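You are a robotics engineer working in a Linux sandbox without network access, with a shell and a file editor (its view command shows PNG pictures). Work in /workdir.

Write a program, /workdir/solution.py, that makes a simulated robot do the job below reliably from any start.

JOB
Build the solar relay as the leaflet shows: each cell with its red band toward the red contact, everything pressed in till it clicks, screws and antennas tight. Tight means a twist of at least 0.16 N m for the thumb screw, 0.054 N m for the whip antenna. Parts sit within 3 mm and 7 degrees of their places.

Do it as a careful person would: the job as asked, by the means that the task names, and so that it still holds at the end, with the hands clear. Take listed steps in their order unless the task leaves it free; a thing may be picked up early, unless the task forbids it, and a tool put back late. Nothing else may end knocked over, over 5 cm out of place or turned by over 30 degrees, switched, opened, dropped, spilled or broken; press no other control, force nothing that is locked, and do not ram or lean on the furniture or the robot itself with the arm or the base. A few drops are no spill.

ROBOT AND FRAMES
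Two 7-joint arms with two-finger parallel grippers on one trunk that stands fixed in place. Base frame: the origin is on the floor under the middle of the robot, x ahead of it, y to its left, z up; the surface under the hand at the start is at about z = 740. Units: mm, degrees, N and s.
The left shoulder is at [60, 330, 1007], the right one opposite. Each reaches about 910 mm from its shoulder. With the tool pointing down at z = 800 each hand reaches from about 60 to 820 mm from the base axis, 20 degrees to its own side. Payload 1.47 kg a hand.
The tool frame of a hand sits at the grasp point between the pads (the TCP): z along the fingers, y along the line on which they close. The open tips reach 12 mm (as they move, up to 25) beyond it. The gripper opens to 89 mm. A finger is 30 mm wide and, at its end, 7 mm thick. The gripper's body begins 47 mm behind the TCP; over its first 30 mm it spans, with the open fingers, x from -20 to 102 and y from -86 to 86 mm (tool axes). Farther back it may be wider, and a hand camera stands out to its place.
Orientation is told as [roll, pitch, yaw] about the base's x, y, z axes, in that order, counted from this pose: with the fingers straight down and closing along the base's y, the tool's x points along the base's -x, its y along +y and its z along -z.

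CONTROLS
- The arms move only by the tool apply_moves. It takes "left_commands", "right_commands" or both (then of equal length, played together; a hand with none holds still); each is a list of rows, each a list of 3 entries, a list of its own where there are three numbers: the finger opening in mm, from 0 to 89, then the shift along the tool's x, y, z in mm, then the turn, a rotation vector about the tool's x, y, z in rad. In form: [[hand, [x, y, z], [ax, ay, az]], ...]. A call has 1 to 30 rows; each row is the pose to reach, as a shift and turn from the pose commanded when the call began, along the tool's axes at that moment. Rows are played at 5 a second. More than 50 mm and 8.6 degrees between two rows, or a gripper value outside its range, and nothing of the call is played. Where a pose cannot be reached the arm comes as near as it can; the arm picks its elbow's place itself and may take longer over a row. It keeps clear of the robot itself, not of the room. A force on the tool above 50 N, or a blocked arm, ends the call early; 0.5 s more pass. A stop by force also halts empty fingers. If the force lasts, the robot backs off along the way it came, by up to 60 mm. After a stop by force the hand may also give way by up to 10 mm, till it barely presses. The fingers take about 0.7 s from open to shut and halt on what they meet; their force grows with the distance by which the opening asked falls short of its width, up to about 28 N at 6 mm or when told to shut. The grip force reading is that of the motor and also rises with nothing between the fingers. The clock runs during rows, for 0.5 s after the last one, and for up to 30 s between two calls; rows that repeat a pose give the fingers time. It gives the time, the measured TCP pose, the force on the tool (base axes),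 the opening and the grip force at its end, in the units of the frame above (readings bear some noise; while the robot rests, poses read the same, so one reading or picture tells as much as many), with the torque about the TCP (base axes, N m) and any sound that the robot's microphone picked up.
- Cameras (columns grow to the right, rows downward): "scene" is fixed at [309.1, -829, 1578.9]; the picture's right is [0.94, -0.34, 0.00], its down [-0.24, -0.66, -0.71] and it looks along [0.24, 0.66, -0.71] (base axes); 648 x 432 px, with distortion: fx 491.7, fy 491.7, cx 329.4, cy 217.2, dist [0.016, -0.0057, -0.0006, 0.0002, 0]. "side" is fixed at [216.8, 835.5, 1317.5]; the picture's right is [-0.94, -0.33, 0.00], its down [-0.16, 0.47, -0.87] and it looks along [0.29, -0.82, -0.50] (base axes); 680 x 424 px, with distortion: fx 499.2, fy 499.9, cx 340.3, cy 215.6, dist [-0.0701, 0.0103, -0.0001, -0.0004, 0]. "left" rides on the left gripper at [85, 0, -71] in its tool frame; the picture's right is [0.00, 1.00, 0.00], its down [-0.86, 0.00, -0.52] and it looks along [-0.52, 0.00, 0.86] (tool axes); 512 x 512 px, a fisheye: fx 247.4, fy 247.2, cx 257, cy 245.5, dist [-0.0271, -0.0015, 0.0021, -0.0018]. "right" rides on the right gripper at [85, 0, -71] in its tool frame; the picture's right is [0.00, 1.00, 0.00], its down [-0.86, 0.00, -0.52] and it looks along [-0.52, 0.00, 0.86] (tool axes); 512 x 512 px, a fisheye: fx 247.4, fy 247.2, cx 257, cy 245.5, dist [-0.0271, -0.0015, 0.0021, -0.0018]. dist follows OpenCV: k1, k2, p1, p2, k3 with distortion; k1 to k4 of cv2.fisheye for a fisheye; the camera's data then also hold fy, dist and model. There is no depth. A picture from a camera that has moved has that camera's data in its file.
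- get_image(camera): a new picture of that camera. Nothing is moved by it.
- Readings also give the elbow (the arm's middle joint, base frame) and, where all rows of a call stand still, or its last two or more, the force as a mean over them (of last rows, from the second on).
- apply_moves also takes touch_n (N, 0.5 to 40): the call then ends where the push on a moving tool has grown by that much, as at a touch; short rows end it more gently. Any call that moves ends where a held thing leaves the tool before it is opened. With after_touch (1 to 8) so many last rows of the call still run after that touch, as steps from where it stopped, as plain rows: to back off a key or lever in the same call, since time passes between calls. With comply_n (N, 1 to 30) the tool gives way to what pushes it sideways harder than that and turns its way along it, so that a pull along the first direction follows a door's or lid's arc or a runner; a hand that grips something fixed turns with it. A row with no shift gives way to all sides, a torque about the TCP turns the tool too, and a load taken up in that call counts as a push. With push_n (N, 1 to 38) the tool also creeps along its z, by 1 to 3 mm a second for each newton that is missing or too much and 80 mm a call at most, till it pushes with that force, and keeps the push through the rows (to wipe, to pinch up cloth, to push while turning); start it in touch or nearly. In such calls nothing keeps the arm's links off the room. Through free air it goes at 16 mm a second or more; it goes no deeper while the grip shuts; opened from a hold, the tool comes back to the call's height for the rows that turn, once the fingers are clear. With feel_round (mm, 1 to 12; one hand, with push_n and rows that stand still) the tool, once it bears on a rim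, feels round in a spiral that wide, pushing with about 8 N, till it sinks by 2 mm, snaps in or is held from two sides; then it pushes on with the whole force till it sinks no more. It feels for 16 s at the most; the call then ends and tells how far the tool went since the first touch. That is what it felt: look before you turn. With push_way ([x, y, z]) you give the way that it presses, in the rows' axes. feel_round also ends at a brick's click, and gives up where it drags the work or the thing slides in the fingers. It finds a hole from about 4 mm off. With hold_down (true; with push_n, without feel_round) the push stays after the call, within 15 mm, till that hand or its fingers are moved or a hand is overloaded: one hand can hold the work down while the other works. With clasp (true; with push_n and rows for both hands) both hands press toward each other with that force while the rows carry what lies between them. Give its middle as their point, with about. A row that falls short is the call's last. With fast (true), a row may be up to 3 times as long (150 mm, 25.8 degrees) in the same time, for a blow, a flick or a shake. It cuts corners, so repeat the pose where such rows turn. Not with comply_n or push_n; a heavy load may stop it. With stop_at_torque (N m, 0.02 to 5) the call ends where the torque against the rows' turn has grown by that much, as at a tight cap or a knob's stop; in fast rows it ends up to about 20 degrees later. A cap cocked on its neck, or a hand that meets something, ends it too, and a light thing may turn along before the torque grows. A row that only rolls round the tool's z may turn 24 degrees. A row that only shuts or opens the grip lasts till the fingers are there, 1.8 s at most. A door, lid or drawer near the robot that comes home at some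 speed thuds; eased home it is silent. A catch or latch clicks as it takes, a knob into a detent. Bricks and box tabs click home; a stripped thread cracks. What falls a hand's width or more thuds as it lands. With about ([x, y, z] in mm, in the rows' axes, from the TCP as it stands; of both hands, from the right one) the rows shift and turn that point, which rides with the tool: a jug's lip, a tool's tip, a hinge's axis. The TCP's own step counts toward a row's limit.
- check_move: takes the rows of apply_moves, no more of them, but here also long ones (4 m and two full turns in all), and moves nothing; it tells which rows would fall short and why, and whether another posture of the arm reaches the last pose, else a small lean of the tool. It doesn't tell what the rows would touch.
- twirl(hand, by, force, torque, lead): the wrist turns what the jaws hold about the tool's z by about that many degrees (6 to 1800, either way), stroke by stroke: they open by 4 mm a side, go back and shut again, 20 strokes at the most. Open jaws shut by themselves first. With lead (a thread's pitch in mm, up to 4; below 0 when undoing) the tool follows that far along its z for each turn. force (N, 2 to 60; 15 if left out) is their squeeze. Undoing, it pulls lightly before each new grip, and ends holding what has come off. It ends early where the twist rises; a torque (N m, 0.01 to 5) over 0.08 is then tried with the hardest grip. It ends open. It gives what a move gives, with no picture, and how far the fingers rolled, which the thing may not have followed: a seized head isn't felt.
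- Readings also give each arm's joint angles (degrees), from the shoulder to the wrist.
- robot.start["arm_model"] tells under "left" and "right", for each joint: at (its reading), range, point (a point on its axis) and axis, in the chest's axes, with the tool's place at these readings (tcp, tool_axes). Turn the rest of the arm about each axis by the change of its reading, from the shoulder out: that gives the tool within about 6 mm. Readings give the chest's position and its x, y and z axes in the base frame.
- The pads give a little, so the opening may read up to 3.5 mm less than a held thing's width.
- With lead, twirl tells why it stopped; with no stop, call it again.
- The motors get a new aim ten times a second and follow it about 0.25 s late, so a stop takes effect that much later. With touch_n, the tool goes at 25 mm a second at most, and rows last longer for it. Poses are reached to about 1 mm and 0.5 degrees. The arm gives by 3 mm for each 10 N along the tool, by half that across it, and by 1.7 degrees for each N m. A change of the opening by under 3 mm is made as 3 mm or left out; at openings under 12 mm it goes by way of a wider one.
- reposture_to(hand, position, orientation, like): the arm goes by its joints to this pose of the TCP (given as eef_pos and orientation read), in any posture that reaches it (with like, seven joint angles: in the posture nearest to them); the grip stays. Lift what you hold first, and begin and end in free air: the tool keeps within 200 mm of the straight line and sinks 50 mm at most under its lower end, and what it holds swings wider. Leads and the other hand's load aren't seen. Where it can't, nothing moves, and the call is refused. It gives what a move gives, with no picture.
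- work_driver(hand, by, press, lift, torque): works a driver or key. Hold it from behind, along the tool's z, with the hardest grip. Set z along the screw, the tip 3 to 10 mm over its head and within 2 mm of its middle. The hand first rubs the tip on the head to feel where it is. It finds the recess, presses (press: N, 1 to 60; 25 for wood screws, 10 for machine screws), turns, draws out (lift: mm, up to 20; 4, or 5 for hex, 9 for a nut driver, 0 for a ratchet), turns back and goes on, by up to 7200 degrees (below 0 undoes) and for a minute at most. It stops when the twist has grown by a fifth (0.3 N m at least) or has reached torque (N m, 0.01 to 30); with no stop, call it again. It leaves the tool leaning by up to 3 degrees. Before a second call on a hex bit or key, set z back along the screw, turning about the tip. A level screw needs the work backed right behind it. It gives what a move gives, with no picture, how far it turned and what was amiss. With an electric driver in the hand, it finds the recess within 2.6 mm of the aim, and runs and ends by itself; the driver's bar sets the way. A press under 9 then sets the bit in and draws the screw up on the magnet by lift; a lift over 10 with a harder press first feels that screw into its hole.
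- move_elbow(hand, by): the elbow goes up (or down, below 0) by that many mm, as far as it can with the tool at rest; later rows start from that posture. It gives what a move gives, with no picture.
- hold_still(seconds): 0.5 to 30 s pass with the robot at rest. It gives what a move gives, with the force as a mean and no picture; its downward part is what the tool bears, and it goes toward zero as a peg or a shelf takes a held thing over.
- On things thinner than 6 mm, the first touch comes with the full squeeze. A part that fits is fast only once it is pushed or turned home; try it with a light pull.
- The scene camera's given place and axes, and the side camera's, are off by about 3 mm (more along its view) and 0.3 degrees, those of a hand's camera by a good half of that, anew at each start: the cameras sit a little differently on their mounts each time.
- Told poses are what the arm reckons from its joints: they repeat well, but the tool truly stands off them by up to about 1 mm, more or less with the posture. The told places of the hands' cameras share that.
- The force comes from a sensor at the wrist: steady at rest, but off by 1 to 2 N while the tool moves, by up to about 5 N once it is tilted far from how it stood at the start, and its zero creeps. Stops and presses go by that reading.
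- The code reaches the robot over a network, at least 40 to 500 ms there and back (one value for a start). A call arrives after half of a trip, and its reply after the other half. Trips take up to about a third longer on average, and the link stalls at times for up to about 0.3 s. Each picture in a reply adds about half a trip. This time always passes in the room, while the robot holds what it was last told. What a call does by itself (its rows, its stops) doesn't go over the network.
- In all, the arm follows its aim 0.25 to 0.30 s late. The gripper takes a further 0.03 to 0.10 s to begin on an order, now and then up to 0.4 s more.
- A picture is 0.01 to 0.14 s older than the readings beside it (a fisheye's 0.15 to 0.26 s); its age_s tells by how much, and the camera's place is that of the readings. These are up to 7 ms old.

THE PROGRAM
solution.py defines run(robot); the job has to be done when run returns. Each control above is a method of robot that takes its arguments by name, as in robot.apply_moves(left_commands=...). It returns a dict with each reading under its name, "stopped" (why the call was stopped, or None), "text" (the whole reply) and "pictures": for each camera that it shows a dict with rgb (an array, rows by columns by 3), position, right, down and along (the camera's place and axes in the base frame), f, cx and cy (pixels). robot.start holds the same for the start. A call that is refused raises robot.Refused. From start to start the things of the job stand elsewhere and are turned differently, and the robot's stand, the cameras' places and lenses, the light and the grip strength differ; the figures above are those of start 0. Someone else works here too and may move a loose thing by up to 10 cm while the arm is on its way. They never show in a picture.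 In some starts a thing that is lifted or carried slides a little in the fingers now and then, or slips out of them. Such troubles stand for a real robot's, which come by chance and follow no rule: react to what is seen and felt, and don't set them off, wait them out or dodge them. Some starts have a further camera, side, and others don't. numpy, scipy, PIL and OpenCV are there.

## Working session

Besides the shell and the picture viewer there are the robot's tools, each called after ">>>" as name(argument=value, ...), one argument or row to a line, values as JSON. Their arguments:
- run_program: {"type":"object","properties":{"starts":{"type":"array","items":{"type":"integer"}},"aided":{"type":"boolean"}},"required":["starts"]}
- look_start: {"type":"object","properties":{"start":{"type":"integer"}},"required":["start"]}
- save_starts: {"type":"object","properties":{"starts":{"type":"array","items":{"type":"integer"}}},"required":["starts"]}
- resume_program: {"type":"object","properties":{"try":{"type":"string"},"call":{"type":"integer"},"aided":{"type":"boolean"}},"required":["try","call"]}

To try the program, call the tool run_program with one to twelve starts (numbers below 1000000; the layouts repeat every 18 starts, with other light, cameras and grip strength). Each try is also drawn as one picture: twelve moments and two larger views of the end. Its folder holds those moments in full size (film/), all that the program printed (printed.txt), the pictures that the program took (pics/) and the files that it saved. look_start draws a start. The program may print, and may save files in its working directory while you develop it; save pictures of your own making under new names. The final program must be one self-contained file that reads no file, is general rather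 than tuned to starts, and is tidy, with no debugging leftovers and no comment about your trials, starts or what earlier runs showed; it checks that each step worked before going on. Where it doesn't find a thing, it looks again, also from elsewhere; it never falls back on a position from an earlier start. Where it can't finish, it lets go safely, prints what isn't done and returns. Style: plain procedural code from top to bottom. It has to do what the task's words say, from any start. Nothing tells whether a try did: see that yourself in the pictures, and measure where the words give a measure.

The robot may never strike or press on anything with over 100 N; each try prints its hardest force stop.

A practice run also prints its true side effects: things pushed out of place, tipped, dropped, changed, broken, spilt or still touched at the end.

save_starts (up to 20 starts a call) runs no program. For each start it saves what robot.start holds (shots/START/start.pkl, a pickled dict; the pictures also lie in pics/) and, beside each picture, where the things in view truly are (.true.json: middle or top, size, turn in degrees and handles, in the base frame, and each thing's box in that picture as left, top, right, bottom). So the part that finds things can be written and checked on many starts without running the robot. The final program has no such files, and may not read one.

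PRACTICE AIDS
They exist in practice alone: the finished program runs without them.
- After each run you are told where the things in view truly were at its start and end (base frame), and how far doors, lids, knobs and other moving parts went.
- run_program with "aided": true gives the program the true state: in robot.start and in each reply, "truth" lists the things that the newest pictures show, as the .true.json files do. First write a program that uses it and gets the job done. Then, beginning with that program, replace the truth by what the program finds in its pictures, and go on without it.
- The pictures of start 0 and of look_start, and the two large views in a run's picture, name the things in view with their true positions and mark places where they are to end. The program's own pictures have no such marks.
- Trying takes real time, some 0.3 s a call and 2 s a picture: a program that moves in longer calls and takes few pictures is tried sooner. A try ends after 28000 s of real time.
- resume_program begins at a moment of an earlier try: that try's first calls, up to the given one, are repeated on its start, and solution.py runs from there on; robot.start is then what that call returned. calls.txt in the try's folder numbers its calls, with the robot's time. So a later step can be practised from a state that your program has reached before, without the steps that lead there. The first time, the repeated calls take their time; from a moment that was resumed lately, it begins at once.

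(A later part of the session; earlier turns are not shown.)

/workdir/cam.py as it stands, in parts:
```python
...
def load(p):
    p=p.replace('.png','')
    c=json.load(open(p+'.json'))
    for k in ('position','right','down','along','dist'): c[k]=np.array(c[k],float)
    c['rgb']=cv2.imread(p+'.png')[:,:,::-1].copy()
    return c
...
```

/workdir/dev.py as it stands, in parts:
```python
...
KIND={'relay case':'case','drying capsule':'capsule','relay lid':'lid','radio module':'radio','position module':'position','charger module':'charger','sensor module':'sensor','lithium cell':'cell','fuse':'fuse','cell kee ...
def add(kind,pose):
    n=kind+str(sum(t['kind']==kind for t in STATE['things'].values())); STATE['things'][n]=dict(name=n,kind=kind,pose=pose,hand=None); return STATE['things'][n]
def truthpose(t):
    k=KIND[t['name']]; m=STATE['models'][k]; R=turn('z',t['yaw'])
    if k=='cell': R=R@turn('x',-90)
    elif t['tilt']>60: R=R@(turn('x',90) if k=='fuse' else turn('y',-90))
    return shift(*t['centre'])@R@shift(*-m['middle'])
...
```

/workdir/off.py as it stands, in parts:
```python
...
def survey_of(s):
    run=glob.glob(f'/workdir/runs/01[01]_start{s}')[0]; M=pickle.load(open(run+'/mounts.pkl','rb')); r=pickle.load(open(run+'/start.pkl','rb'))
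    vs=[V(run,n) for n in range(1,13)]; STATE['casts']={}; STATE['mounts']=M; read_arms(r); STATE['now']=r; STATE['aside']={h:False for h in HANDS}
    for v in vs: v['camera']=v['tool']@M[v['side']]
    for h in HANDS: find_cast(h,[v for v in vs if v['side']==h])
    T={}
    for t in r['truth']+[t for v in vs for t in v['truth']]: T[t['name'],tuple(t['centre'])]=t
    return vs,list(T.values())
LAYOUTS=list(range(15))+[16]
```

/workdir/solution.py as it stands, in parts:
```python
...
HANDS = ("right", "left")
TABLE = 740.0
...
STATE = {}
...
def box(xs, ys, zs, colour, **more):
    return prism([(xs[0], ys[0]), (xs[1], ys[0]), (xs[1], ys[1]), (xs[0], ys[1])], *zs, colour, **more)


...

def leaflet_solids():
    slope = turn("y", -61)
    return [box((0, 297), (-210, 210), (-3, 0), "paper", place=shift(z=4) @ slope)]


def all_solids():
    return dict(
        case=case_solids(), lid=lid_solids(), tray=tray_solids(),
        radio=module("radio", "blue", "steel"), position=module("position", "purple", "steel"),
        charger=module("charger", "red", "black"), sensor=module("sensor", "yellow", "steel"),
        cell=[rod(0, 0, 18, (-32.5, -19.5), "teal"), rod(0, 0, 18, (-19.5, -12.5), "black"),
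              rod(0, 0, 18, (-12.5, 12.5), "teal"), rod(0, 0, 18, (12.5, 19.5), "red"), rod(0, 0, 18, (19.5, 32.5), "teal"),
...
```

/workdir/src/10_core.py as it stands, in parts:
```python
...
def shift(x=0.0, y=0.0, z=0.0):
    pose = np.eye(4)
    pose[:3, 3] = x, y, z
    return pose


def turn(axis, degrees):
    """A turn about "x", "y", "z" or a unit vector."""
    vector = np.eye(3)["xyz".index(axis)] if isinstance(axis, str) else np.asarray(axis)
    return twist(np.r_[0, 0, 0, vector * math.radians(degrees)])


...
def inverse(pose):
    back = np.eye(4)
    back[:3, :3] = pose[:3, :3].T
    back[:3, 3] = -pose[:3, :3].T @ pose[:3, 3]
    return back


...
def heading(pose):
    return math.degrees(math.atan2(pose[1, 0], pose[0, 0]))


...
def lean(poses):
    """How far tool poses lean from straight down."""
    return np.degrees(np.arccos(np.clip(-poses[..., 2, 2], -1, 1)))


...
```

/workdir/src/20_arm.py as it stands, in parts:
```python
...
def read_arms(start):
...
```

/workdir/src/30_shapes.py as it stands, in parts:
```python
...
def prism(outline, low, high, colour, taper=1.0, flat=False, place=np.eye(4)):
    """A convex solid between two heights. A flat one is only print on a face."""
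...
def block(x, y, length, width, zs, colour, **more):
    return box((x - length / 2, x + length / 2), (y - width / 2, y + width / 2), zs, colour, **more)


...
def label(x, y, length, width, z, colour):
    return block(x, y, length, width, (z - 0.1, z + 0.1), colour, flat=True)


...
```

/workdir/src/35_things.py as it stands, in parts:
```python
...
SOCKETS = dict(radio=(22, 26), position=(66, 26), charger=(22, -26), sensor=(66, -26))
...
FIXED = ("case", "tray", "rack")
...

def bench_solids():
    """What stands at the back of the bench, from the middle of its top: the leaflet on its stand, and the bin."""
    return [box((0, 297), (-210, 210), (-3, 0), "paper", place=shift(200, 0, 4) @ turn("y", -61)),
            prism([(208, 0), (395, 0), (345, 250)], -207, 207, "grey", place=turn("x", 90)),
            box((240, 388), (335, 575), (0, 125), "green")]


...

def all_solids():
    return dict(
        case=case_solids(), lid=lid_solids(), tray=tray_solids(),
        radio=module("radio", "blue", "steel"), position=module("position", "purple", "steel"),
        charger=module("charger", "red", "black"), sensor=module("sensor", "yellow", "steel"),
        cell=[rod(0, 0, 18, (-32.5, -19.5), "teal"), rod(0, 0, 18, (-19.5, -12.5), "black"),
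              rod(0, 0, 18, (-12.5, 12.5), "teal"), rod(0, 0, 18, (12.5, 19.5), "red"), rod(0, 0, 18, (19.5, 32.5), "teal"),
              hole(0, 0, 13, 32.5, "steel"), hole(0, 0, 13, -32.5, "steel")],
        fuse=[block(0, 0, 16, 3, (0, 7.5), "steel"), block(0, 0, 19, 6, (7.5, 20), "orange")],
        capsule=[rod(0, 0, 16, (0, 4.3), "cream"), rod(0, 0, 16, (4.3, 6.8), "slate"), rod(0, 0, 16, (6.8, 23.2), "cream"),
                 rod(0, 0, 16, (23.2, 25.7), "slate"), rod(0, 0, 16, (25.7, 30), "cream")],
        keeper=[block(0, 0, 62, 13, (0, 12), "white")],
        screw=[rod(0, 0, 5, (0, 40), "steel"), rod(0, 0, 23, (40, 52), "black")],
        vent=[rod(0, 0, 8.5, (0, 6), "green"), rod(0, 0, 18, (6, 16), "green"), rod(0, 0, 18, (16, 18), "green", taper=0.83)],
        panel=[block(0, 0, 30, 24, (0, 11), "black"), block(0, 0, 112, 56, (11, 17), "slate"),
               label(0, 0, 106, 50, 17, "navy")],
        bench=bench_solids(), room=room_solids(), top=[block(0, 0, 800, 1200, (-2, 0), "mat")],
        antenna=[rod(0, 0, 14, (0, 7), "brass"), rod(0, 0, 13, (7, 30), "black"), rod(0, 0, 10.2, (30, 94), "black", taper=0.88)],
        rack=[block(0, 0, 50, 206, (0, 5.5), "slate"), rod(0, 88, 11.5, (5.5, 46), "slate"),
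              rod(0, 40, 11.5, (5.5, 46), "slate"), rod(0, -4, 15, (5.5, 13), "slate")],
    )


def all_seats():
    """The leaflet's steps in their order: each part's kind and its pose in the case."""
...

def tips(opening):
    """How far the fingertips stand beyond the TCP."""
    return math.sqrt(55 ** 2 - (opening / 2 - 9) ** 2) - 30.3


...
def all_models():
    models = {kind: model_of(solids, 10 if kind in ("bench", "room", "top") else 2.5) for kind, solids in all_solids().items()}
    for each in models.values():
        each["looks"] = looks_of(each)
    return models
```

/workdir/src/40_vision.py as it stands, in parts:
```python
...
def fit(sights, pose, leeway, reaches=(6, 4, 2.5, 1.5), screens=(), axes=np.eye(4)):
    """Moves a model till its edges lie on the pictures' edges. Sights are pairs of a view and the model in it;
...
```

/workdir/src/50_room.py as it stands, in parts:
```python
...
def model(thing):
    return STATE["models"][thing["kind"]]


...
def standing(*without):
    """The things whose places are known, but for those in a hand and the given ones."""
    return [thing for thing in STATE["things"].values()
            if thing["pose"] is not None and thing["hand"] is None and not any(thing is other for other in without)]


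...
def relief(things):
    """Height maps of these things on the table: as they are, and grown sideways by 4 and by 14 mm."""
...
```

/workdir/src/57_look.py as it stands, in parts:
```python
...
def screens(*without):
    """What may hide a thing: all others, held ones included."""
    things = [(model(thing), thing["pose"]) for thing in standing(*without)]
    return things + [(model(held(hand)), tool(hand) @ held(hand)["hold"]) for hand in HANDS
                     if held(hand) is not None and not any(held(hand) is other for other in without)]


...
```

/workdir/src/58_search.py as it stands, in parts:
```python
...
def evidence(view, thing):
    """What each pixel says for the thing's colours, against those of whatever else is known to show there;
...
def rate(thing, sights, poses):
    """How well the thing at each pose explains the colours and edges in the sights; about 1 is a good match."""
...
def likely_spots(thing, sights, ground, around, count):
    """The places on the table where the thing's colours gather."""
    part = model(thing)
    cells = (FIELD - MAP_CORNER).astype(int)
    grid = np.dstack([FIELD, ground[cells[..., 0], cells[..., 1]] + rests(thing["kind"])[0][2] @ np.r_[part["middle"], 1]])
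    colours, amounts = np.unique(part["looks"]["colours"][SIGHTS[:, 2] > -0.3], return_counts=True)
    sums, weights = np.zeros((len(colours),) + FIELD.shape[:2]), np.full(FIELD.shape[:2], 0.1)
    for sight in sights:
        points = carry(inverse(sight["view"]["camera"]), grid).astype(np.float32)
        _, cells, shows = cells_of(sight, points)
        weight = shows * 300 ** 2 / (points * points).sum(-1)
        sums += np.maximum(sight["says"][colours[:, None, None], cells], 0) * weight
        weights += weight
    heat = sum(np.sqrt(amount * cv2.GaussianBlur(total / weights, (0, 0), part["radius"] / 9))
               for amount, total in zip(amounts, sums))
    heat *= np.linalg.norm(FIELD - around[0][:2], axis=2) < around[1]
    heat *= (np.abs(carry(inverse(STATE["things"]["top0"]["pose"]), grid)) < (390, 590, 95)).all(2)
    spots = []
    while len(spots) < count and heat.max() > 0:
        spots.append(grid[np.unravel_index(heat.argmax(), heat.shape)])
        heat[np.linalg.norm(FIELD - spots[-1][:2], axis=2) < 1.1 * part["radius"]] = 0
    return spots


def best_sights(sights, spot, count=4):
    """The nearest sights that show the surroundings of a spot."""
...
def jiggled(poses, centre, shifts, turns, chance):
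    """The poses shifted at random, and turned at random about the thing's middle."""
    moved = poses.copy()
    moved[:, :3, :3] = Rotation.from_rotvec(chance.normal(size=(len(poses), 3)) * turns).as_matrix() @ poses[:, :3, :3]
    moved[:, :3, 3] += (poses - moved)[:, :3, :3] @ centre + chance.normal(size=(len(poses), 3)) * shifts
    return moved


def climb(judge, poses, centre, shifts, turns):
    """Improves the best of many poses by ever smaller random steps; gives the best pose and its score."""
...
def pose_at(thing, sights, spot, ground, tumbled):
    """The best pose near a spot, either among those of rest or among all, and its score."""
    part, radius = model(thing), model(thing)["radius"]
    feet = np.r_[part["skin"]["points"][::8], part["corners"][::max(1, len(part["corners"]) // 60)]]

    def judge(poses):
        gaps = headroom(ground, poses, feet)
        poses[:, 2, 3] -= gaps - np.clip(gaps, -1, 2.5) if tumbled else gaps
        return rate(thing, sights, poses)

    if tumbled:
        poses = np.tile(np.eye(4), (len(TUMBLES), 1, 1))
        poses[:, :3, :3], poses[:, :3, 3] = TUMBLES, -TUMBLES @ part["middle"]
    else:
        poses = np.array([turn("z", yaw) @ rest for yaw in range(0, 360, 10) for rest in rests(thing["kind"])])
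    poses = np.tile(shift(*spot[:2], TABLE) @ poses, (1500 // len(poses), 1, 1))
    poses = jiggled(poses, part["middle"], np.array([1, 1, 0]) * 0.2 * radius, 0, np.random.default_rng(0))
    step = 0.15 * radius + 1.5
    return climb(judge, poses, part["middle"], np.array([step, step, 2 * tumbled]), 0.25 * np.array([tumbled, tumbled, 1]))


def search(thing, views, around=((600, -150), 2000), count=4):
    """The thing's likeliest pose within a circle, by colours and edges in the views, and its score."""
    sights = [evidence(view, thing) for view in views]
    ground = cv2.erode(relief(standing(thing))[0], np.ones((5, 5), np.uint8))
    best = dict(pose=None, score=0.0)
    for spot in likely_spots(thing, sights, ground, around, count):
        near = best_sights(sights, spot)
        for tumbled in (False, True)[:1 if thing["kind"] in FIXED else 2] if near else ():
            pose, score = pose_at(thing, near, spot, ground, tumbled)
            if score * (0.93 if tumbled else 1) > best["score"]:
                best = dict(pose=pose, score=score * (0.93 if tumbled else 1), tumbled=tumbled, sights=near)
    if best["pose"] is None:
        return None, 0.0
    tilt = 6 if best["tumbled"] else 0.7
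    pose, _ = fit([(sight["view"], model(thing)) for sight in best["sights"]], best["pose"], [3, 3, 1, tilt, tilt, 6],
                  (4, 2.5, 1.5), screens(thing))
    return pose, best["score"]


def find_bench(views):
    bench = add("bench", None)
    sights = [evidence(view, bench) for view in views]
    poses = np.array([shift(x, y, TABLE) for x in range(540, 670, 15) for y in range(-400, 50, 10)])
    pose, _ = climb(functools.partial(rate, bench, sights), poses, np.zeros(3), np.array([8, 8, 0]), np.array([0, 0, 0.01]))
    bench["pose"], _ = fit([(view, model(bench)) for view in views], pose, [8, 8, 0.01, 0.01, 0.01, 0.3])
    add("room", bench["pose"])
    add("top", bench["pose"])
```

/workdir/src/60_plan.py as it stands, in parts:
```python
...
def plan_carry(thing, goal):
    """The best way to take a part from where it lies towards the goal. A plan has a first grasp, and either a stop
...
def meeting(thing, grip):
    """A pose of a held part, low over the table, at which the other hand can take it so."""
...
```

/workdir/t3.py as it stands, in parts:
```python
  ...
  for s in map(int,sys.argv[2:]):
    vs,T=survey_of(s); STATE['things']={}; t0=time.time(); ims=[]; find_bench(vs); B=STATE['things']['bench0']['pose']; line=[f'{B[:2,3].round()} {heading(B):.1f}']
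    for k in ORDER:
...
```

```bash
cd /workdir && export OMP_NUM_THREADS=1 OPENBLAS_NUM_THREADS=1 && python - <<'E'
p='src/35_things.py'; s=open(p).read()
a=s.index('def bench_solids'); b=s.index('def all_solids')
s=s[:a]+'''def leaflet_solids():
    return [box((0, 297), (-210, 210), (-3, 0), "paper", place=shift(z=4) @ turn("y", -61)),
            prism([(8, 0), (195, 0), (145, 245)], -207, 207, "grey", place=turn("x", 90))]


def room_solids():
    """The wall behind the bench and the bin on the next bench, from the middle of the bench's top."""
    return [box((400, 440), (-800, 900), (0, 700), "grey"), box((240, 388), (625, 880), (0, 125), "yellow")]


'''+s[b:]
s=s.replace('''        bench=bench_solids(), room=room_solids(), top=[block(0, 0, 800, 1200, (-2, 0), "mat")],
''','''        leaflet=leaflet_solids(), bin=[block(0, 0, 148, 240, (0, 125), "green")], room=room_solids(),
        bench=[block(0, 0, 800, 1200, (-2, 0), "mat")],
''')
s=s.replace('("bench", "room", "top")','("bench", "room", "leaflet")')
open(p,'w').write(s)
p='src/58_search.py'; s=open(p).read()
s=s[:s.index('def find_bench')]+'''def find_furniture(views):
    """Finds the bin and the leaflet along the back of the bench; the bin marks the bench's corner."""
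    for kind in ("bin", "leaflet"):
        thing = add(kind, None)
        poses = np.array([shift(x, y, TABLE) for x in range(740, 980, 12) for y in range(-400, 500, 12)])
        judge = functools.partial(rate, thing, [evidence(view, thing) for view in views])
        thing["pose"], _ = climb(judge, poses, np.zeros(3), np.array([8, 8, 0]), np.array([0, 0, 0.02]))
        if kind == "bin":
            for other in ("bench", "room"):
                add(other, shift(*thing["pose"][:3, 3] - (314, 455, 0)))
'''
s=s.replace('STATE["things"]["top0"]["pose"]), grid)) < (390, 590, 95)','STATE["things"]["bench0"]["pose"]), grid)) < (375, 580, 95)')
s=s.replace('''    poses = np.tile(shift(*spot[:2], TABLE) @ poses, (1500 // len(poses), 1, 1))
    poses = jiggled(poses, part["middle"], np.array([1, 1, 0]) * 0.2 * radius, 0, np.random.default_rng(0))
''','''    poses, chance = np.tile(shift(*spot[:2], TABLE) @ poses, (3000 // len(poses), 1, 1)), np.random.default_rng(0)
    poses = jiggled(poses, part["middle"], chance.uniform(0.1, 0.6, (len(poses), 1)) * [radius, radius, 0], 0, chance)
''')
open(p,'w').write(s)
E
cat > t6.py <<'E'
from t3 import *
for s in LAYOUTS:
    vs,T=survey_of(s); STATE['things']={}; find_furniture(vs); W=STATE['things']
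    print(s,*[f"{k} {W[k]['pose'][:2,3].round()} {heading(W[k]['pose']):.1f}" for k in ('bin0','bench0','leaflet0')],end=' ')
    old=pickle.load(open(f'v/world{s}.pkl','rb'))
    for k,t in old.items():
        if t['kind'] in ('case','tray','rack','lid','panel','antenna'): W[k]=t
    for t in T:
        if KIND[t['name']] not in ('case','lid','capsule'): add(KIND[t['name']],truthpose(t))
    th=add('capsule',None); sights=[evidence(v,th) for v in vs]; ground=relief(standing(th))[0]
    sp=np.array(likely_spots(th,sights,ground,((600,-150),2000),30))
    for t in T:
        if KIND[t['name']]=='capsule':
            d=np.linalg.norm(sp[:,:2]-t['centre'][:2],axis=1); print(' | rank',d.argmin(),d.min().round(),rate(th,best_sights(sights,np.array(t['centre'])),truthpose(t)[None]),end='')
    print(sp[0].round(),flush=True)
E
python t6.py
```

```text
0 bin0 [914. 326.] 1.9 bench0 [ 600. -129.] 0.0 leaflet0 [ 798. -118.] -1.9  | rank 3 2.0 [0.84] | rank 2 2.0 [0.92][ 836. -336.  755.]
1 bin0 [914. 277.] 0.5 bench0 [ 600. -178.] 0.0 leaflet0 [ 789. -202.] 1.0  | rank 1 1.0 [0.86] | rank 2 2.0 [0.67][ 972. -412.  755.]
2 bin0 [911. 177.] 1.0 bench0 [ 597. -278.] 0.0 leaflet0 [ 798. -240.] 0.6  | rank 19 1.0 [0.76] | rank 3 3.0 [0.87][ 376. -856.  755.]
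3 bin0 [912. 280.] 0.7 bench0 [ 598. -175.] 0.0 leaflet0 [ 789. -196.] -1.5  | rank 1 3.0 [0.8] | rank 3 0.0 [0.91][ 956. -416.  755.]
4 bin0 [912. 278.] 0.2 bench0 [ 598. -177.] 0.0 leaflet0 [ 790. -180.] 3.7  | rank 4 5.0 [0.81] | rank 0 0.0 [0.78][404. -24. 755.]
5 bin0 [912. 273.] 0.9 bench0 [ 598. -182.] 0.0 leaflet0 [ 790. -171.] 0.5  | rank 11 1.0 [0.74] | rank 10 0.0 [0.77][ 368. -760.  755.]
6 bin0 [912. 279.] 0.6 bench0 [ 598. -176.] 0.0 leaflet0 [ 805. -193.] -0.0  | rank 2 1.0 [1.] | rank 0 4.0 [0.92][ 468. -184.  755.]
7 bin0 [911. 285.] 0.8 bench0 [ 597. -170.] 0.0 leaflet0 [ 797. -129.] -0.8  | rank 1 1.0 [0.89] | rank 4 2.0 [1.01][960. 156. 755.]
8 bin0 [911. 177.] -0.2 bench0 [ 597. -278.] 0.0 leaflet0 [ 796. -265.] -0.1  | rank 9 2.0 [0.99] | rank 11 1.0 [1.05][ 388. -856.  755.]
9 bin0 [912. 277.] 1.8 bench0 [ 598. -178.] 0.0 leaflet0 [ 803. -165.] -0.2  | rank 2 2.0 [0.82] | rank 4 3.0 [0.99][ 916. -380.  755.]
10 bin0 [913. 179.] 2.2 bench0 [ 599. -276.] 0.0 leaflet0 [ 793. -260.] -0.1  | rank 4 1.0 [0.97] | rank 7 1.0 [0.93][888.  32. 755.]
11 bin0 [914. 332.] 1.8 bench0 [ 600. -123.] 0.0 leaflet0 [ 790. -144.] -0.6  | rank 2 2.0 [0.72] | rank 0 0.0 [0.85][616. 268. 755.]
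12 bin0 [913. 337.] 0.3 bench0 [ 599. -118.] 0.0 leaflet0 [ 800. -109.] 2.0  | rank 5 1.0 [0.85] | rank 8 2.0 [0.74][ 972. -320.  755.]
13 bin0 [911. 274.] 0.9 bench0 [ 597. -181.] 0.0 leaflet0 [ 796. -147.] 0.3  | rank 1 3.0 [0.85] | rank 13 0.0 [0.72][ 372. -760.  755.]
14 bin0 [910. 267.] 2.2 bench0 [ 596. -188.] 0.0 leaflet0 [ 796. -164.] -0.3  | rank 25 2.0 [0.85] | rank 28 2.0 [0.84][ 588. -768.  755.]
16 bin0 [913. 334.] -0.1 bench0 [ 599. -121.] 0.0 leaflet0 [ 797. -116.] 0.1  | rank 0 4.0 [0.36] | rank 2 2.0 [0.95][484. 144. 755.]
```

```bash
cd /workdir && cut -c1-175 runs/009_start0/printed.txt | grep -v "^   down\|^   shut\|^   up\|^   open" | sed 's/ T \[[^]]*\]//' | head -150
```

```text
right 0.6687938799401817 [-0.32  0.07 -1.37 -0.06 -0.04 -0.01] [ 84.72805169  -0.01198148 -72.31375701]
left 0.7615022349169638 [ 1.91  0.41 -0.03 -0.09  0.   -0.04] [ 86.91022889   0.24577806 -71.02811837]
radio0 left 0.3 lean 0.0 t 5.3
   found 3 [ 0.15  0.2   1.95 -0.06  0.04 -0.6 ] 0.5
   case 5 [-0.53 -1.    0.43  0.    0.08  0.11] 0.5 [ 578.  -104.5  740.4]
   inhand 5 [-0.13  0.02  0.05 -0.    0.11  0.01] 0.24
   case 6 [ 0.17  0.24 -0.06 -0.05 -0.   -0.  ] 0.47 [ 578.3 -104.6  740.4]
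   over [-0.21 -0.29 10.34] F [0.1, -0.2, -0.2] open 16.0 28.0 t 49.6
   push 3 [ 0.49 -0.29  8.14] F [-1.0, 1.1, 4.0] open 16.0 28.0 t 51.6
   push 8 [ 0.09 -0.09  7.64] F [-1.3, 1.6, 7.2] open 16.0 27.6 t 53.6
   push 14 [ 0.19 -0.19  7.24] F [-6.7, 5.9, 14.9] open 16.0 28.2 t 55.6
   push 20 [ 0.29 -0.39  6.74] F [-7.6, 7.3, 19.6] open 16.0 28.2 t 57.6
   push 26 [ 0.29 -0.39  4.84] F [-11.2, 10.4, 26.4] open 16.0 28.3 t 59.5
     >> apply_moves ['heard: snap']
   push 32 [ 0.89 -0.39 -0.16] F [-13.4, 12.2, 29.2] open 16.0 27.6 t 61.5
position0 right 0.8 lean 0.0 t 66.0
   found 9 [-0.34  0.52  0.54  0.22 -0.04 -0.23] 0.43
   case 11 [ 0.89  0.35 -0.61  0.09 -0.05 -0.05] 0.46 [ 578.6 -105.5  739.8]
   inhand 11 [-0.63  0.01 -0.15  0.    0.04 -0.  ] 0.26
   case 12 [-0.21  0.14  0.47  0.01 -0.03  0.01] 0.43 [ 578.7 -105.3  740.2]
   over [-1.24 -0.34 10.69] F [-0.1, 0.3, -0.1] open 16.8 27.7 t 107.5
   push 3 [-0.14  0.16  6.99] F [-0.8, 1.2, 3.3] open 16.8 27.8 t 109.6
   push 8 [0.06 0.16 5.79] F [-3.2, 0.5, 7.9] open 16.8 27.8 t 111.6
   push 14 [0.06 0.16 5.49] F [-6.5, -0.6, 14.0] open 16.8 28.0 t 113.6
   push 20 [0.16 0.26 3.99] F [-9.4, -1.5, 19.3] open 16.8 27.8 t 115.8
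   push 26 [0.16 0.36 3.49] F [-11.6, -2.8, 25.5] open 16.8 27.9 t 117.8
     >> apply_moves ['heard: snap']
   push 32 [ 0.36  0.56 -1.11] F [-14.9, -3.7, 31.6] open 16.8 27.6 t 119.8
charger0 left 0.7 lean 0.0 t 124.4
   found 15 [-0.06  0.59  1.66  0.08 -0.02  0.7 ] 0.33
   case 17 [-0.76  0.36 -0.06  0.16  0.14 -0.11] 0.47 [ 579.1 -104.6  740.2]
   inhand 17 [ 1.79  0.    0.36 -0.   -0.71  0.  ] 0.14
   case 18 [ 0.24 -0.19  0.05 -0.05 -0.14  0.03] 0.45 [ 578.9 -104.8  740.2]
   over [ 0.46  0.15 10.71] F [0.4, -2.2, 4.6] open 16.0 28.1 t 165.8
   push 3 [ 0.46  0.15 10.71] F [0.7, -2.8, 3.6] open 16.0 28.1 t 167.8
   push 8 [ 0.26 -0.05 10.11] F [-1.3, -1.0, 7.8] open 16.0 27.6 t 169.7
   push 14 [ 0.46 -0.35  9.51] F [-4.2, 1.7, 13.7] open 16.0 28.3 t 171.7
   push 20 [ 0.56 -0.35  8.01] F [-6.9, 4.2, 20.2] open 16.0 28.0 t 173.7
   push 26 [ 0.76 -0.15  7.11] F [-7.8, 5.7, 24.9] open 16.0 28.6 t 175.8
     >> apply_moves ['heard: snap']
   push 32 [ 1.46 -0.35  2.01] F [-10.8, 8.8, 31.2] open 16.0 27.9 t 177.8
sensor0 left 0.5 lean 0.0 t 182.5
   found 21 [ 0.27 -0.61  1.17  0.26 -0.02 -0.27] 0.54
     >> reposture_to ['stopped (left hand): the held thing left the tool; the commanded pose is now the measured one']
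TROUBLE the sensor0 slipped out of the fingers
lost [ 560.99785084 -147.35497828  797.79116663]
[{'name': 'sensor module', 'centre': [567.0, -230.0, 752.0], 'size': [28.0, 32.0, 20.0], 'yaw': -135.0, 'tilt': 152, 'foot_top_z': [736.0, 768.0]}]
TROUBLE no hand can get at the sensor0
TROUBLE no hand can get at the sensor0
fuse0 right 8.7 lean 0.0 t 210.4
   found 23 [-0.43 -0.    0.3  -0.    0.2  -0.02] 0.51
   felt [-0.38  0.07 -1.19] F [-1.9, -0.4, 3.4] open 30.8 0.0 t 238.8
   back [-0.28  0.07 -1.19] F [-1.1, -0.3, 2.6] open 30.8 0.0 t 240.0
   inhand 25 [-0.22 -0.01  0.23 -0.    0.81  0.  ] 0.38
   pass 26 [ 0.24 -3.74 -0.61  0.33 -0.13  0.13] 0.22
   giver [399.7, -24.9, 814.4] F [-0.7, 0.6, -0.1] open 18.8 27.8 t 264.6
   taker [399.6, 24.9, 827.6] F [0.0, 0.0, -1.0] open 18.8 27.8 t 266.0
   inhand 28 [ 0.11  0.   -0.03 -0.    0.18  0.  ] 0.12
   case 29 [ 0.39 -1.34 -0.44 -0.12  0.06 -0.03] 0.51 [ 577.6 -105.2  739.8]
   inhand 29 [-0.99 -0.   -0.18  0.   -0.27 -0.  ] 0.15
   case 30 [-0.07  0.13  0.27 -0.49  0.1  -0.01] 0.42 [ 577.7 -105.1  740. ]
   over [ 0.63  0.1  10.7 ] F [0.0, 0.1, -0.9] open 18.8 27.7 t 290.5
   push 3 [ 0.93 -0.6   8.6 ] F [-0.2, -0.3, 3.1] open 18.8 28.2 t 292.5
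   push 8 [ 1.23 -0.8   8.5 ] F [-2.1, 1.6, 8.3] open 18.8 27.5 t 294.5
   push 14 [ 2.63 -1.2   8.4 ] F [-2.4, 2.8, 14.1] open 18.8 28.1 t 296.5
   push 20 [ 7.73 -1.2   5.8 ] F [1.8, 3.2, 18.3] open 18.8 27.9 t 298.4
   push 26 [ 8.63 -1.1   3.6 ] F [1.2, 4.4, 25.1] open 19.2 28.2 t 300.4
   push 32 [ 9.53 -1.    1.4 ] F [-0.6, 7.3, 31.6] open 19.2 28.0 t 302.4
     >> apply_moves ['stops so far: 1, the hardest at 50 N', 'stopped in row 3 (left hand): the force on the tool passed its limit at 50 N (the readings are from after the sto
   push 38 [ 9.03 -0.9  -1.4 ] F [0.1, -0.4, -0.5] open 19.2 28.0 t 303.8
     >> apply_moves ['stops so far: 1, the hardest at 50 N']
     >> apply_moves ['stops so far: 1, the hardest at 50 N']
cell0 left 1.4 lean 0.0 t 308.0
     >> apply_moves ['stops so far: 1, the hardest at 50 N']
     >> reposture_to ['stops so far: 1, the hardest at 50 N']
     >> apply_moves ['stops so far: 1, the hardest at 50 N']
   found 33 [ 0.17  0.72 -0.41  0.23 -0.07 -0.01] 0.4
     >> apply_moves ['stops so far: 1, the hardest at 50 N']
     >> apply_moves ['stops so far: 1, the hardest at 50 N']
     >> apply_moves ['stops so far: 1, the hardest at 50 N']
     >> apply_moves ['stops so far: 1, the hardest at 50 N']
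     >> apply_moves ['stops so far: 1, the hardest at 50 N']
     >> apply_moves ['stops so far: 1, the hardest at 50 N']
     >> apply_moves ['stops so far: 1, the hardest at 50 N', 'stopped in row 3 (left hand): the held thing left the tool; the commanded pose is now the measured one']
TROUBLE the cell0 slipped out of the fingers
lost [567.79401063 369.39352673 773.86416673]
[{'name': 'lithium cell', 'centre': [569.0, 369.0, 749.0], 'size': [18.0, 65.0, 18.0], 'yaw': -163.0, 'tilt': 9, 'foot_top_z': [739.0, 760.0]}, {'name': 'lithium cell', 'centr
cell0 left 1.4 lean 0.0 t 326.0
     >> apply_moves ['stops so far: 1, the hardest at 50 N']
     >> apply_moves ['stops so far: 1, the hardest at 50 N']
     >> apply_moves ['stops so far: 1, the hardest at 50 N']
   found 35 [ 1.99  0.92  0.96 -0.45  0.51  0.  ] 0.37
     >> apply_moves ['stops so far: 1, the hardest at 50 N']
     >> apply_moves ['stops so far: 1, the hardest at 50 N']
     >> apply_moves ['stops so far: 1, the hardest at 50 N']
     >> apply_moves ['stops so far: 1, the hardest at 50 N']
     >> apply_moves ['stops so far: 1, the hardest at 50 N']
     >> apply_moves ['stops so far: 1, the hardest at 50 N']
     >> apply_moves ['stops so far: 1, the hardest at 50 N']
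     >> reposture_to ['stops so far: 1, the hardest at 50 N']
   case 37 [-0.25  0.77 -0.1   0.43 -0.08  0.06] 0.49 [ 578.4 -104.9  739.9]
   inhand 37 [ 0.34 -0.    0.17  0.    0.98  0.01] 0.29
     >> apply_moves ['stops so far: 1, the hardest at 50 N']
     >> apply_moves ['stops so far: 1, the hardest at 50 N']
     >> apply_moves ['stops so far: 1, the hardest at 50 N']
     >> apply_moves ['stops so far: 1, the hardest at 50 N']
   case 38 [-0.01  0.34  0.41  0.13 -0.1   0.01] 0.45 [ 578.8 -104.9  740.3]
     >> apply_moves ['stops so far: 1, the hardest at 50 N']
     >> apply_moves ['stops so far: 1, the hardest at 50 N']
     >> apply_moves ['stops so far: 1, the hardest at 50 N']
   over [ 0.02 -0.76 17.99] F [0.1, -0.3, -1.1] open 18.1 28.0 t 357.3
     >> apply_moves ['stops so far: 1, the hardest at 50 N']
   push 3 [ 0.42  0.04 10.49] F [0.3, -0.3, -0.9] open 18.1 27.7 t 359.4
     >> apply_moves ['stops so far: 1, the hardest at 50 N']
   push 8 [ 0.62 -0.06  2.79] F [-3.6, 2.7, 6.9] open 18.1 28.0 t 361.4
     >> apply_moves ['stops so far: 1, the hardest at 50 N']
   push 14 [ 0.92  0.54 -0.11] F [-5.8, 4.1, 12.0] open 18.1 27.6 t 363.4
     >> apply_moves ['stops so far: 1, the hardest at 50 N']
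   push 20 [ 0.92  0.44 -0.51] F [-9.7, 8.1, 19.6] open 18.1 27.7 t 365.3
     >> apply_moves ['stops so far: 1, the hardest at 50 N']
   push 26 [ 1.02  0.24 -0.81] F [-13.7, 9.7, 26.1] open 18.1 28.2 t 367.3
     >> apply_moves ['stops so far: 1, the hardest at 50 N']
   push 32 [ 2.62  0.14 -6.11] F [-13.3, 11.2, 30.5] open 18.1 28.0 t 369.3
     >> apply_moves ['heard: snap', 'stops so far: 1, the hardest at 50 N']
   push 38 [ 2.82  0.14 -8.31] F [-15.4, 13.0, 36.5] open 18.1 27.9 t 371.3
     >> apply_moves ['stops so far: 1, the hardest at 50 N']
     >> apply_moves ['stops so far: 1, the hardest at 50 N']
cell1 left 1.4 lean 0.0 t 376.1
     >> apply_moves ['stops so far: 1, the hardest at 50 N']
     >> apply_moves ['stops so far: 1, the hardest at 50 N']
     >> reposture_to ['stops so far: 1, the hardest at 50 N']
     >> apply_moves ['stops so far: 1, the hardest at 50 N']
   found 41 [ 0.44  1.26  0.43  0.51  0.08 -0.  ] 0.44
     >> apply_moves ['stops so far: 1, the hardest at 50 N']
     >> apply_moves ['stops so far: 1, the hardest at 50 N']
     >> apply_moves ['stops so far: 1, the hardest at 50 N']
     >> apply_moves ['stops so far: 1, the hardest at 50 N']
     >> apply_moves ['stops so far: 1, the hardest at 50 N']
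     >> apply_moves ['stops so far: 1, the hardest at 50 N']
     >> apply_moves ['stops so far: 1, the hardest at 50 N']
     >> apply_moves ['stops so far: 1, the hardest at 50 N']
     >> reposture_to ['stops so far: 1, the hardest at 50 N']
   case 43 [-2.87 -0.06  0.    0.06  0.03  0.34] 0.46 [ 578.8 -102.   740.3]
   inhand 43 [-0.23 -0.19  0.07  0.    0.8  -0.07] 0.26
     >> apply_moves ['stops so far: 1, the hardest at 50 N']
   case 44 [-0.01 -0.12  0.01  0.09  0.06 -0.04] 0.46 [ 578.7 -102.   740.3]
     >> apply_moves ['stops so far: 1, the hardest at 50 N']
     >> apply_moves ['stops so far: 1, the hardest at 50 N']
     >> apply_moves ['stops so far: 1, the hardest at 50 N']
   over [-0.08  1.02 16.86] F [0.4, -0.6, -0.8] open 18.3 27.7 t 410.4
```

```bash
cd /workdir && export OMP_NUM_THREADS=1 OPENBLAS_NUM_THREADS=1 && python - <<'E'
p='src/58_search.py'; s=open(p).read()
s=s.replace('(314, 455, 0)','(312, 440, 0)')
a=s.index('def search('); b=s.index('def find_furniture')
s=s[:a]+'''def sharpen(thing, views, pose, tilt):
    """Fits a pose and its look-alikes to the edges in the views; gives the one that they bear out best."""
    centre = shift(*model(thing)["middle"])
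    fits = [fit([(view, model(thing)) for view in views], pose @ centre @ double @ inverse(centre), [3, 3, 1.5, tilt, tilt, 6],
                (5, 3.5, 2.5, 1.5), screens(thing)) for double in look_alikes(thing["kind"])]
    return max(fits, key=lambda fitted: fitted[1])[0]


def search(thing, views, around=((600, -150), 2000), count=14):
    """The thing's likeliest pose within a circle, by colours and edges in the views, and its score."""
    sights = [evidence(view, thing) for view in views]
    ground = cv2.erode(relief(standing(thing))[0], np.ones((5, 5), np.uint8))
    best = dict(pose=None, score=0.0)
    for tried, spot in enumerate(likely_spots(thing, sights, ground, around, count)):
        if tried >= 3 and best["score"] > 0.8 or tried >= 4 and model(thing)["radius"] > 50:
            break
        near = best_sights(sights, spot)
        for tumbled in (False, True)[:1 if thing["kind"] in FIXED else 2] if near else ():
            pose, score = pose_at(thing, near, spot, ground, tumbled)
            if score * (0.9 if tumbled else 1) > best["score"]:
                best = dict(pose=pose, score=score * (0.9 if tumbled else 1), tilt=6 if tumbled else 0.7, sights=near)
    if best["pose"] is None:
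        return None, 0.0
    return sharpen(thing, [sight["view"] for sight in best["sights"]], best["pose"], best["tilt"]), best["score"]


'''+s[b:]
s=s.replace('''        return rate(thing, sights, poses)

    if tumbled:''','''        return rate(thing, sights, poses) + 0.04 * poses[:, 2, 2]

    if tumbled:''')
open(p,'w').write(s)
p='src/35_things.py'; s=open(p).read()
s=s.replace('''def tips(opening):''','''def look_alikes(kind):
    """Turns about a thing's middle that change its looks only a little."""
    count = 4 if kind in SOCKETS else 2 if kind in ("lid", "tray") else 1
    return [turn("z", 360 * k / count) for k in range(count)]


def tips(opening):''')
s=s.replace('keeper=[block(0, 0, 62, 13, (0, 12), "white")],','keeper=[block(0, 0, 62, 13, (0, 12), "white"), label(0, 0, 5.6, 5.6, 0, "grey")],')
open(p,'w').write(s)
E
sed -i "s/find_bench(vs)/find_furniture(vs)/" t3.py
(python t3.py x 0 1 2 3 4 5 6 7 > v/o1.txt 2>&1 & python t3.py x 8 9 10 11 12 13 14 16 > v/o2.txt 2>&1; wait); cat v/o1.txt v/o2.txt
```

```text
0 51 [ 602. -114.] 0.0 cas 1.59 tra 0.96 rac 1.58 lid 0.85 pan 1.73 kee 1.63 kee 1.62 cel 1.03 cel 0.92 rad 1.56 pos 1.44 cha 1.24 sen 1.45 fus 1.26 ven 1.30 scr 1.08 scr 1.05 cap 1.01 cap 0.92
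1 charger 1.42 d [ 0.  -1.7 -1. ] ang 180 tilt 0 at [557.0, 254.0, 750.0] 1.9 BAD
1 52 [ 602. -163.] 0.0 cas 1.73 tra 1.02 rac 1.48 lid 0.79 pan 1.67 kee 1.64 kee 1.64 cel 0.94 cel 0.91 rad 1.50 pos 1.34 cha 1.42 sen 1.41 fus 1.22 ven 1.48 scr 1.06 scr 1.02 cap 0.95 cap 1.00
2 screw 0.75 d [ 0.4  0.1 -0.7] ang 23 tilt 68 at [747.0, -499.0, 751.0] 6.9 BAD
2 59 [ 599. -263.] 0.0 cas 1.50 tra 0.92 rac 1.50 lid 0.81 pan 1.60 kee 1.76 kee 1.72 cel 1.10 cel 1.04 rad 1.32 pos 1.21 cha 1.33 sen 1.31 fus 1.50 ven 1.27 scr 1.18 scr 0.75 cap 1.05 cap 0.91
3 cell 1.08 d [-0.2 -0.  -0.7] ang 180 tilt 128 at [599.0, 261.0, 749.0] 2.7 BAD
3 59 [ 600. -160.] 0.0 cas 1.57 tra 0.97 rac 1.39 lid 0.63 pan 1.63 kee 1.68 kee 1.59 cel 1.08 cel 1.08 rad 1.20 pos 1.47 cha 1.16 sen 1.03 fus 1.32 ven 1.26 scr 1.13 scr 1.13 cap 0.95 cap 1.04
4 vent 1.35 d [ 0.9 -1.3  3. ] ang 0 tilt 0 at [889.0, -557.0, 749.0] 1.4 BAD
4 capsule 0.95 d [-0.  -3.6  2.8] ang 17 tilt 0 at [404.0, -24.0, 755.0] 2.4 BAD
4 54 [ 600. -162.] 0.0 cas 1.70 tra 0.99 rac 1.57 lid 0.71 pan 1.45 kee 1.69 kee 1.68 cel 0.97 cel 0.95 rad 1.32 pos 1.06 cha 1.26 sen 1.45 fus 1.22 ven 1.35 scr 1.12 scr 1.07 cap 0.95 cap 0.96
5 capsule 1.02 d [1.9 2.9 2.9] ang 17 tilt 0 at [461.0, -111.0, 755.0] 1.6 BAD
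5 51 [ 600. -167.] 0.0 cas 1.48 tra 1.08 rac 1.32 lid 0.64 pan 1.53 kee 1.67 kee 1.60 cel 1.05 cel 0.97 rad 1.34 pos 1.21 cha 1.27 sen 1.09 fus 1.31 ven 1.38 scr 1.16 scr 1.02 cap 1.05 cap 1.02
6 51 [ 600. -161.] 0.0 cas 1.62 tra 0.91 rac 1.57 lid 0.77 pan 1.65 kee 1.65 kee 1.45 cel 1.05 cel 1.03 rad 1.36 pos 1.39 cha 1.29 sen 1.39 fus 1.24 ven 1.38 scr 1.04 scr 1.03 cap 1.13 cap 1.06
7 screw 0.68 d [-0.3  0.4  1.3] ang 90 tilt 90 at [741.0, -339.0, 757.0] 6.5 BAD
7 54 [ 599. -155.] 0.0 cas 1.53 tra 0.97 rac 1.47 lid 0.71 pan 1.67 kee 1.67 kee 1.62 cel 1.03 cel 1.01 rad 1.50 pos 1.34 cha 1.41 sen 1.41 fus 1.24 ven 1.45 scr 1.10 scr 0.68 cap 1.04 cap 1.13
8 radio 1.07 d [-0.6 -1.2 -0.5] ang 34 tilt 36 at [496.0, -183.0, 752.0] 1.9 BAD
8 50 [ 599. -263.] 0.0 cas 1.49 tra 1.03 rac 1.65 lid 0.85 pan 1.52 kee 1.66 kee 1.56 cel 1.05 cel 1.03 rad 1.07 pos 1.11 cha 1.30 sen 1.34 fus 1.38 ven 1.40 scr 1.10 scr 1.07 cap 1.23 cap 1.18
9 53 [ 600. -163.] 0.0 cas 1.48 tra 1.03 rac 1.54 lid 0.75 pan 1.50 kee 1.64 kee 1.59 cel 1.07 cel 0.97 rad 1.34 pos 1.17 cha 1.36 sen 1.29 fus 1.38 ven 1.38 scr 1.15 scr 1.03 cap 0.94 cap 1.11
10 58 [ 601. -261.] 0.0 cas 1.56 tra 0.98 rac 1.53 lid 0.76 pan 1.58 kee 1.65 kee 1.65 cel 0.92 cel 0.88 rad 1.45 pos 1.29 cha 1.13 sen 1.14 fus 1.16 ven 1.19 scr 1.09 scr 1.07 cap 1.07 cap 1.01
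11 55 [ 602. -108.] 0.0 cas 1.52 tra 1.01 rac 1.47 lid 0.77 pan 1.63 kee 1.66 kee 1.66 cel 1.15 cel 1.05 rad 1.42 pos 1.30 cha 1.22 sen 1.32 fus 1.35 ven 1.41 scr 1.17 scr 1.11 cap 1.05 cap 0.88
12 52 [ 601. -103.] 0.0 cas 1.59 tra 0.98 rac 1.54 lid 0.70 pan 1.29 kee 1.62 kee 1.61 cel 0.89 cel 0.83 rad 1.34 pos 0.95 cha 1.10 sen 1.21 fus 1.05 ven 1.42 scr 1.18 scr 1.16 cap 1.01 cap 0.88
13 radio 1.08 d [-0.1 -0.1 -0.5] ang 30 tilt 31 at [600.0, -10.0, 752.0] 1.9 BAD
13 50 [ 599. -166.] 0.0 cas 1.46 tra 0.92 rac 1.60 lid 0.81 pan 1.54 kee 1.65 kee 1.55 cel 0.99 cel 0.97 rad 1.08 pos 1.47 cha 1.36 sen 1.33 fus 1.14 ven 1.40 scr 1.12 scr 1.11 cap 0.97 cap 0.90
14 cell 1.03 d [-0.6 -0.1  1.3] ang 12 tilt 12 at [602.0, -18.0, 754.0] 2.4 BAD
14 50 [ 598. -173.] 0.0 cas 1.61 tra 0.89 rac 1.42 lid 0.87 pan 1.60 kee 1.70 kee 1.65 cel 1.03 cel 0.89 rad 1.28 pos 1.07 cha 1.20 sen 1.28 fus 1.15 ven 1.32 scr 1.11 scr 1.07 cap 0.97 cap 1.06
16 capsule 1.0 d [ 0.4 -0.8 -0.4] ang 89 tilt 90 at [480.0, 145.0, 748.0] 1.6 BAD
16 53 [ 601. -106.] 0.0 cas 1.74 tra 1.02 rac 1.41 lid 0.56 pan 1.45 kee 1.64 kee 1.57 cel 1.08 cel 0.97 rad 1.33 pos 1.08 cha 1.07 sen 1.40 fus 1.13 ven 1.33 scr 1.09 scr 1.08 cap 1.00 cap 1.10
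```

```bash
cd /workdir && export OMP_NUM_THREADS=1 OPENBLAS_NUM_THREADS=1 && cat > t7.py <<'E'
from off import *
np.set_printoptions(suppress=True,linewidth=200,precision=2)
for s in map(int,sys.argv[1:]):
    r=pickle.load(open(glob.glob(f'/workdir/runs/01[01]_start{s}')[0]+'/start.pkl','rb')); read_arms(r); STATE['now']=r; STATE['aside']={h:False for h in HANDS}
    STATE['things']=W=pickle.load(open(f'v/world{s}.pkl','rb')); used={}; line=[]; t0=time.time(); case=W['case0']
    for kind,seat in all_seats():
        th=W[kind+str(used.get(kind,0))]; used[kind]=used.get(kind,0)+1; txt=kind[:3]
        try:
          for n in range(4):
            p=plan_carry(th,case['pose']@seat); g=p['first']; P=th['pose']@g['spin']
            txt+=f" {g['hand'][0]}{lean(P@g['pose']):.0f}"
            if 'stop' in p: th['pose']=p['stop']; txt+=' STOP'; continue
            G=g
            if p['second']:
                G=p['second']; th.update(hand=g['hand'],hold=inverse(g['pose'])@G['spin']); meeting(th,G); th['hand']=None; txt+='>'+G['hand'][0]
            l=lean(case['pose']@seat@p['turned']@G['pose']); txt+=(f"/{l:.0f}" if l>1 else '')+f"({p['cost']:.0f})"; break
        except Trouble as e: txt+=' !!!'+str(e); th['hand']=None
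        th['pose']=case['pose']@seat; line.append(txt)
    print(s,round(time.time()-t0),' | '.join(line),flush=True)
E
(python t7.py 0 1 2 3 4 5 6 7 > v/o1.txt 2>&1 & python t7.py 8 9 10 11 12 13 14 16 > v/o2.txt 2>&1; wait); cat v/o1.txt v/o2.txt
```

```text
0 20 rad l0(0) | pos r0(0) | cha l0(3) | sen l0(0) | fus r0>l/10(8) | cel l0(1) | cel l0(1) | cap r0(1) | cap l10/10(2) | kee r1(0) | kee l0(0) | lid r0(0) | scr r0>l(4) | scr r25>l/10(7) | pan l0(0) | ven r10/10(2) | ant r0(0) | ant r0(0)
1 15 rad r0(1) | pos r0(1) | cha l0(0) | sen l0(1) | fus !!!no hand can get at the fuse0 | cel l0(1) | cel r10/10(3) | cap r0(1) | cap r0(1) | kee r0(0) | kee r0(0) | lid r1(0) | scr r0>l(4) | scr r4>l(5) | pan l0(0) | ven r0(1) | ant r0(0) | ant r0(0)
2 12 rad r10/11(3) | pos r0(1) | cha r30/31(7) | sen r0(1) | fus !!!no hand can get at the fuse0 | cel r0(2) | cel r0(3) | cap r0(1) | cap r0(1) | kee r0(0) | kee r0(0) | lid r0(0) | scr !!!no hand can get at the screw0 | scr !!!no hand can get at the screw1 | pan r1(0) | ven r0(1) | ant r10/9(1) | ant r10/9(1)
3 16 rad r0(0) | pos r0(0) | cha r0(0) | sen !!!no hand can get at the sensor0 | fus l10>r/10(8) | cel l0(1) | cel l0(1) | cap r0(1) | cap r0(1) | kee l0(0) | kee l10/10(2) | lid r0(0) | scr l0>r(4) | scr r0>l(4) | pan l10/10(1) | ven r0(1) | ant r0(0) | ant r0(0)
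4 14 rad r0(0) | pos l20/20(9) | cha l0(0) | sen l10/10(3) | fus !!!no hand can get at the fuse0 | cel r0(1) | cel l0(1) | cap r17(2) | cap l0(2) | kee l0(1) | kee r0(0) | lid r0(0) | scr r0>l(4) | scr l30>r(5) | pan r0(0) | ven r40/40(6) | ant r0(0) | ant r0(0)
5 14 rad r0(2) | pos r0(1) | cha r10/10(3) | sen r0(1) | fus r0>l/10(8) | cel r0(1) | cel l0(1) | cap l10/10(2) | cap l17(1) | kee r0(0) | kee l0(0) | lid r0(0) | scr r40/50(8) | scr l18>r(5) | pan !!!no hand can get at the panel0 | ven r0(1) | ant r0(0) | ant r0(0)
6 13 rad r10/10(4) | pos r0(1) | cha l20/20(4) | sen r0(1) | fus !!!no hand can get at the fuse0 | cel r0(1) | cel r0(1) | cap r10/10(2) | cap r0(1) | kee r0(0) | kee r0(0) | lid r0(0) | scr r0>l(5) | scr r0>l/30(9) | pan l20/20(2) | ven r30/30(6) | ant r0(0) | ant r0(0)
7 14 rad r0(0) | pos r0(0) | cha r10/10(3) | sen r0(1) | fus l10>r/10(9) | cel r0(1) | cel l10/10(2) | cap l20/20(3) | cap l0(1) | kee r20/20(3) | kee l0(2) | lid r0(0) | scr r18>l/10(6) | scr !!!no hand can get at the screw1 | pan !!!no hand can get at the panel0 | ven r0(1) | ant r0(0) | ant r0(0)
8 19 rad r34(2) | pos r40/40(7) | cha r0(0) | sen r0(0) | fus !!!no hand can get at the fuse0 | cel r0(1) | cel r0(1) | cap r0(1) | cap r0(1) | kee r0(1) | kee r0(1) | lid r0(1) | scr r18 STOP l0>r(5) | scr r25/70(12) | pan !!!no hand can get at the panel0 | ven r0(1) | ant r0(0) | ant r10/10(1)
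9 14 rad l0(0) | pos l10/11(3) | cha l10/11(2) | sen l0(1) | fus r0>l/9(8) | cel l18/9(3) | cel r0(1) | cap r0(1) | cap r0(1) | kee r0(1) | kee l0(1) | lid r1(0) | scr r10>l/9(6) | scr r33>l(8) | pan r1(0) | ven r0(1) | ant r0(0) | ant r0(0)
10 15 rad r0(1) | pos r0(1) | cha l0(0) | sen r0(1) | fus !!!no hand can get at the fuse0 | cel r0(1) | cel r0(1) | cap r0(1) | cap r0(1) | kee r0(1) | kee r0(1) | lid r0(1) | scr l30>r(5) | scr r15>l(5) | pan !!!no hand can get at the panel0 | ven r0(1) | ant r0(0) | ant r0(1)
11 13 rad r0(1) | pos r0(1) | cha r0(0) | sen l10/10(3) | fus l0>r/11(10) | cel r0(1) | cel l0(1) | cap l0(1) | cap r0(1) | kee l0(1) | kee l0(0) | lid r0(0) | scr r0>l(5) | scr r0>l/20(7) | pan l0(0) | ven r0(1) | ant r0(0) | ant r0(0)
12 14 rad r0(0) | pos l30 STOP r0(0) | cha l0(0) | sen l0(1) | fus !!!no hand can get at the fuse0 | cel l10/10(3) | cel r15(2) | cap r0(1) | cap r0(1) | kee r0(0) | kee r0(0) | lid r0(0) | scr l15>r(5) | scr r0>l(4) | pan r1(0) | ven r0(1) | ant r0(0) | ant r0(0)
13 12 rad r30(1) | pos r0(0) | cha l10/10(4) | sen r10/10(2) | fus !!!no hand can get at the fuse0 | cel r0(1) | cel r0(1) | cap l0(2) | cap r0(1) | kee r0(0) | kee l30/30(5) | lid r0(0) | scr r40/50(6) | scr r0>l(4) | pan l10/10(2) | ven r0(1) | ant r0(0) | ant r0(0)
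14 16 rad l30 STOP r0(1) | pos l0(1) | cha r0(1) | sen l0(1) | fus !!!no hand can get at the fuse0 | cel r12(2) | cel l0 STOP r0(1) | cap r0(1) | cap r0(1) | kee r0(0) | kee l10/10(2) | lid r0(0) | scr l15>r(5) | scr r0>l(5) | pan l10/10(1) | ven r0(1) | ant r1(0) | ant r1(0)
16 14 rad r0(0) | pos r0(0) | cha r0(0) | sen r0(0) | fus !!!no hand can get at the fuse0 | cel r0(1) | cel !!!no hand can get at the cell1 | cap r0>l(5) | cap r0(1) | kee l0(0) | kee l10/10(6) | lid r0(0) | scr r0>l(4) | scr r0>l(4) | pan l0(0) | ven r0(1) | ant r1(0) | ant r1(1)
```

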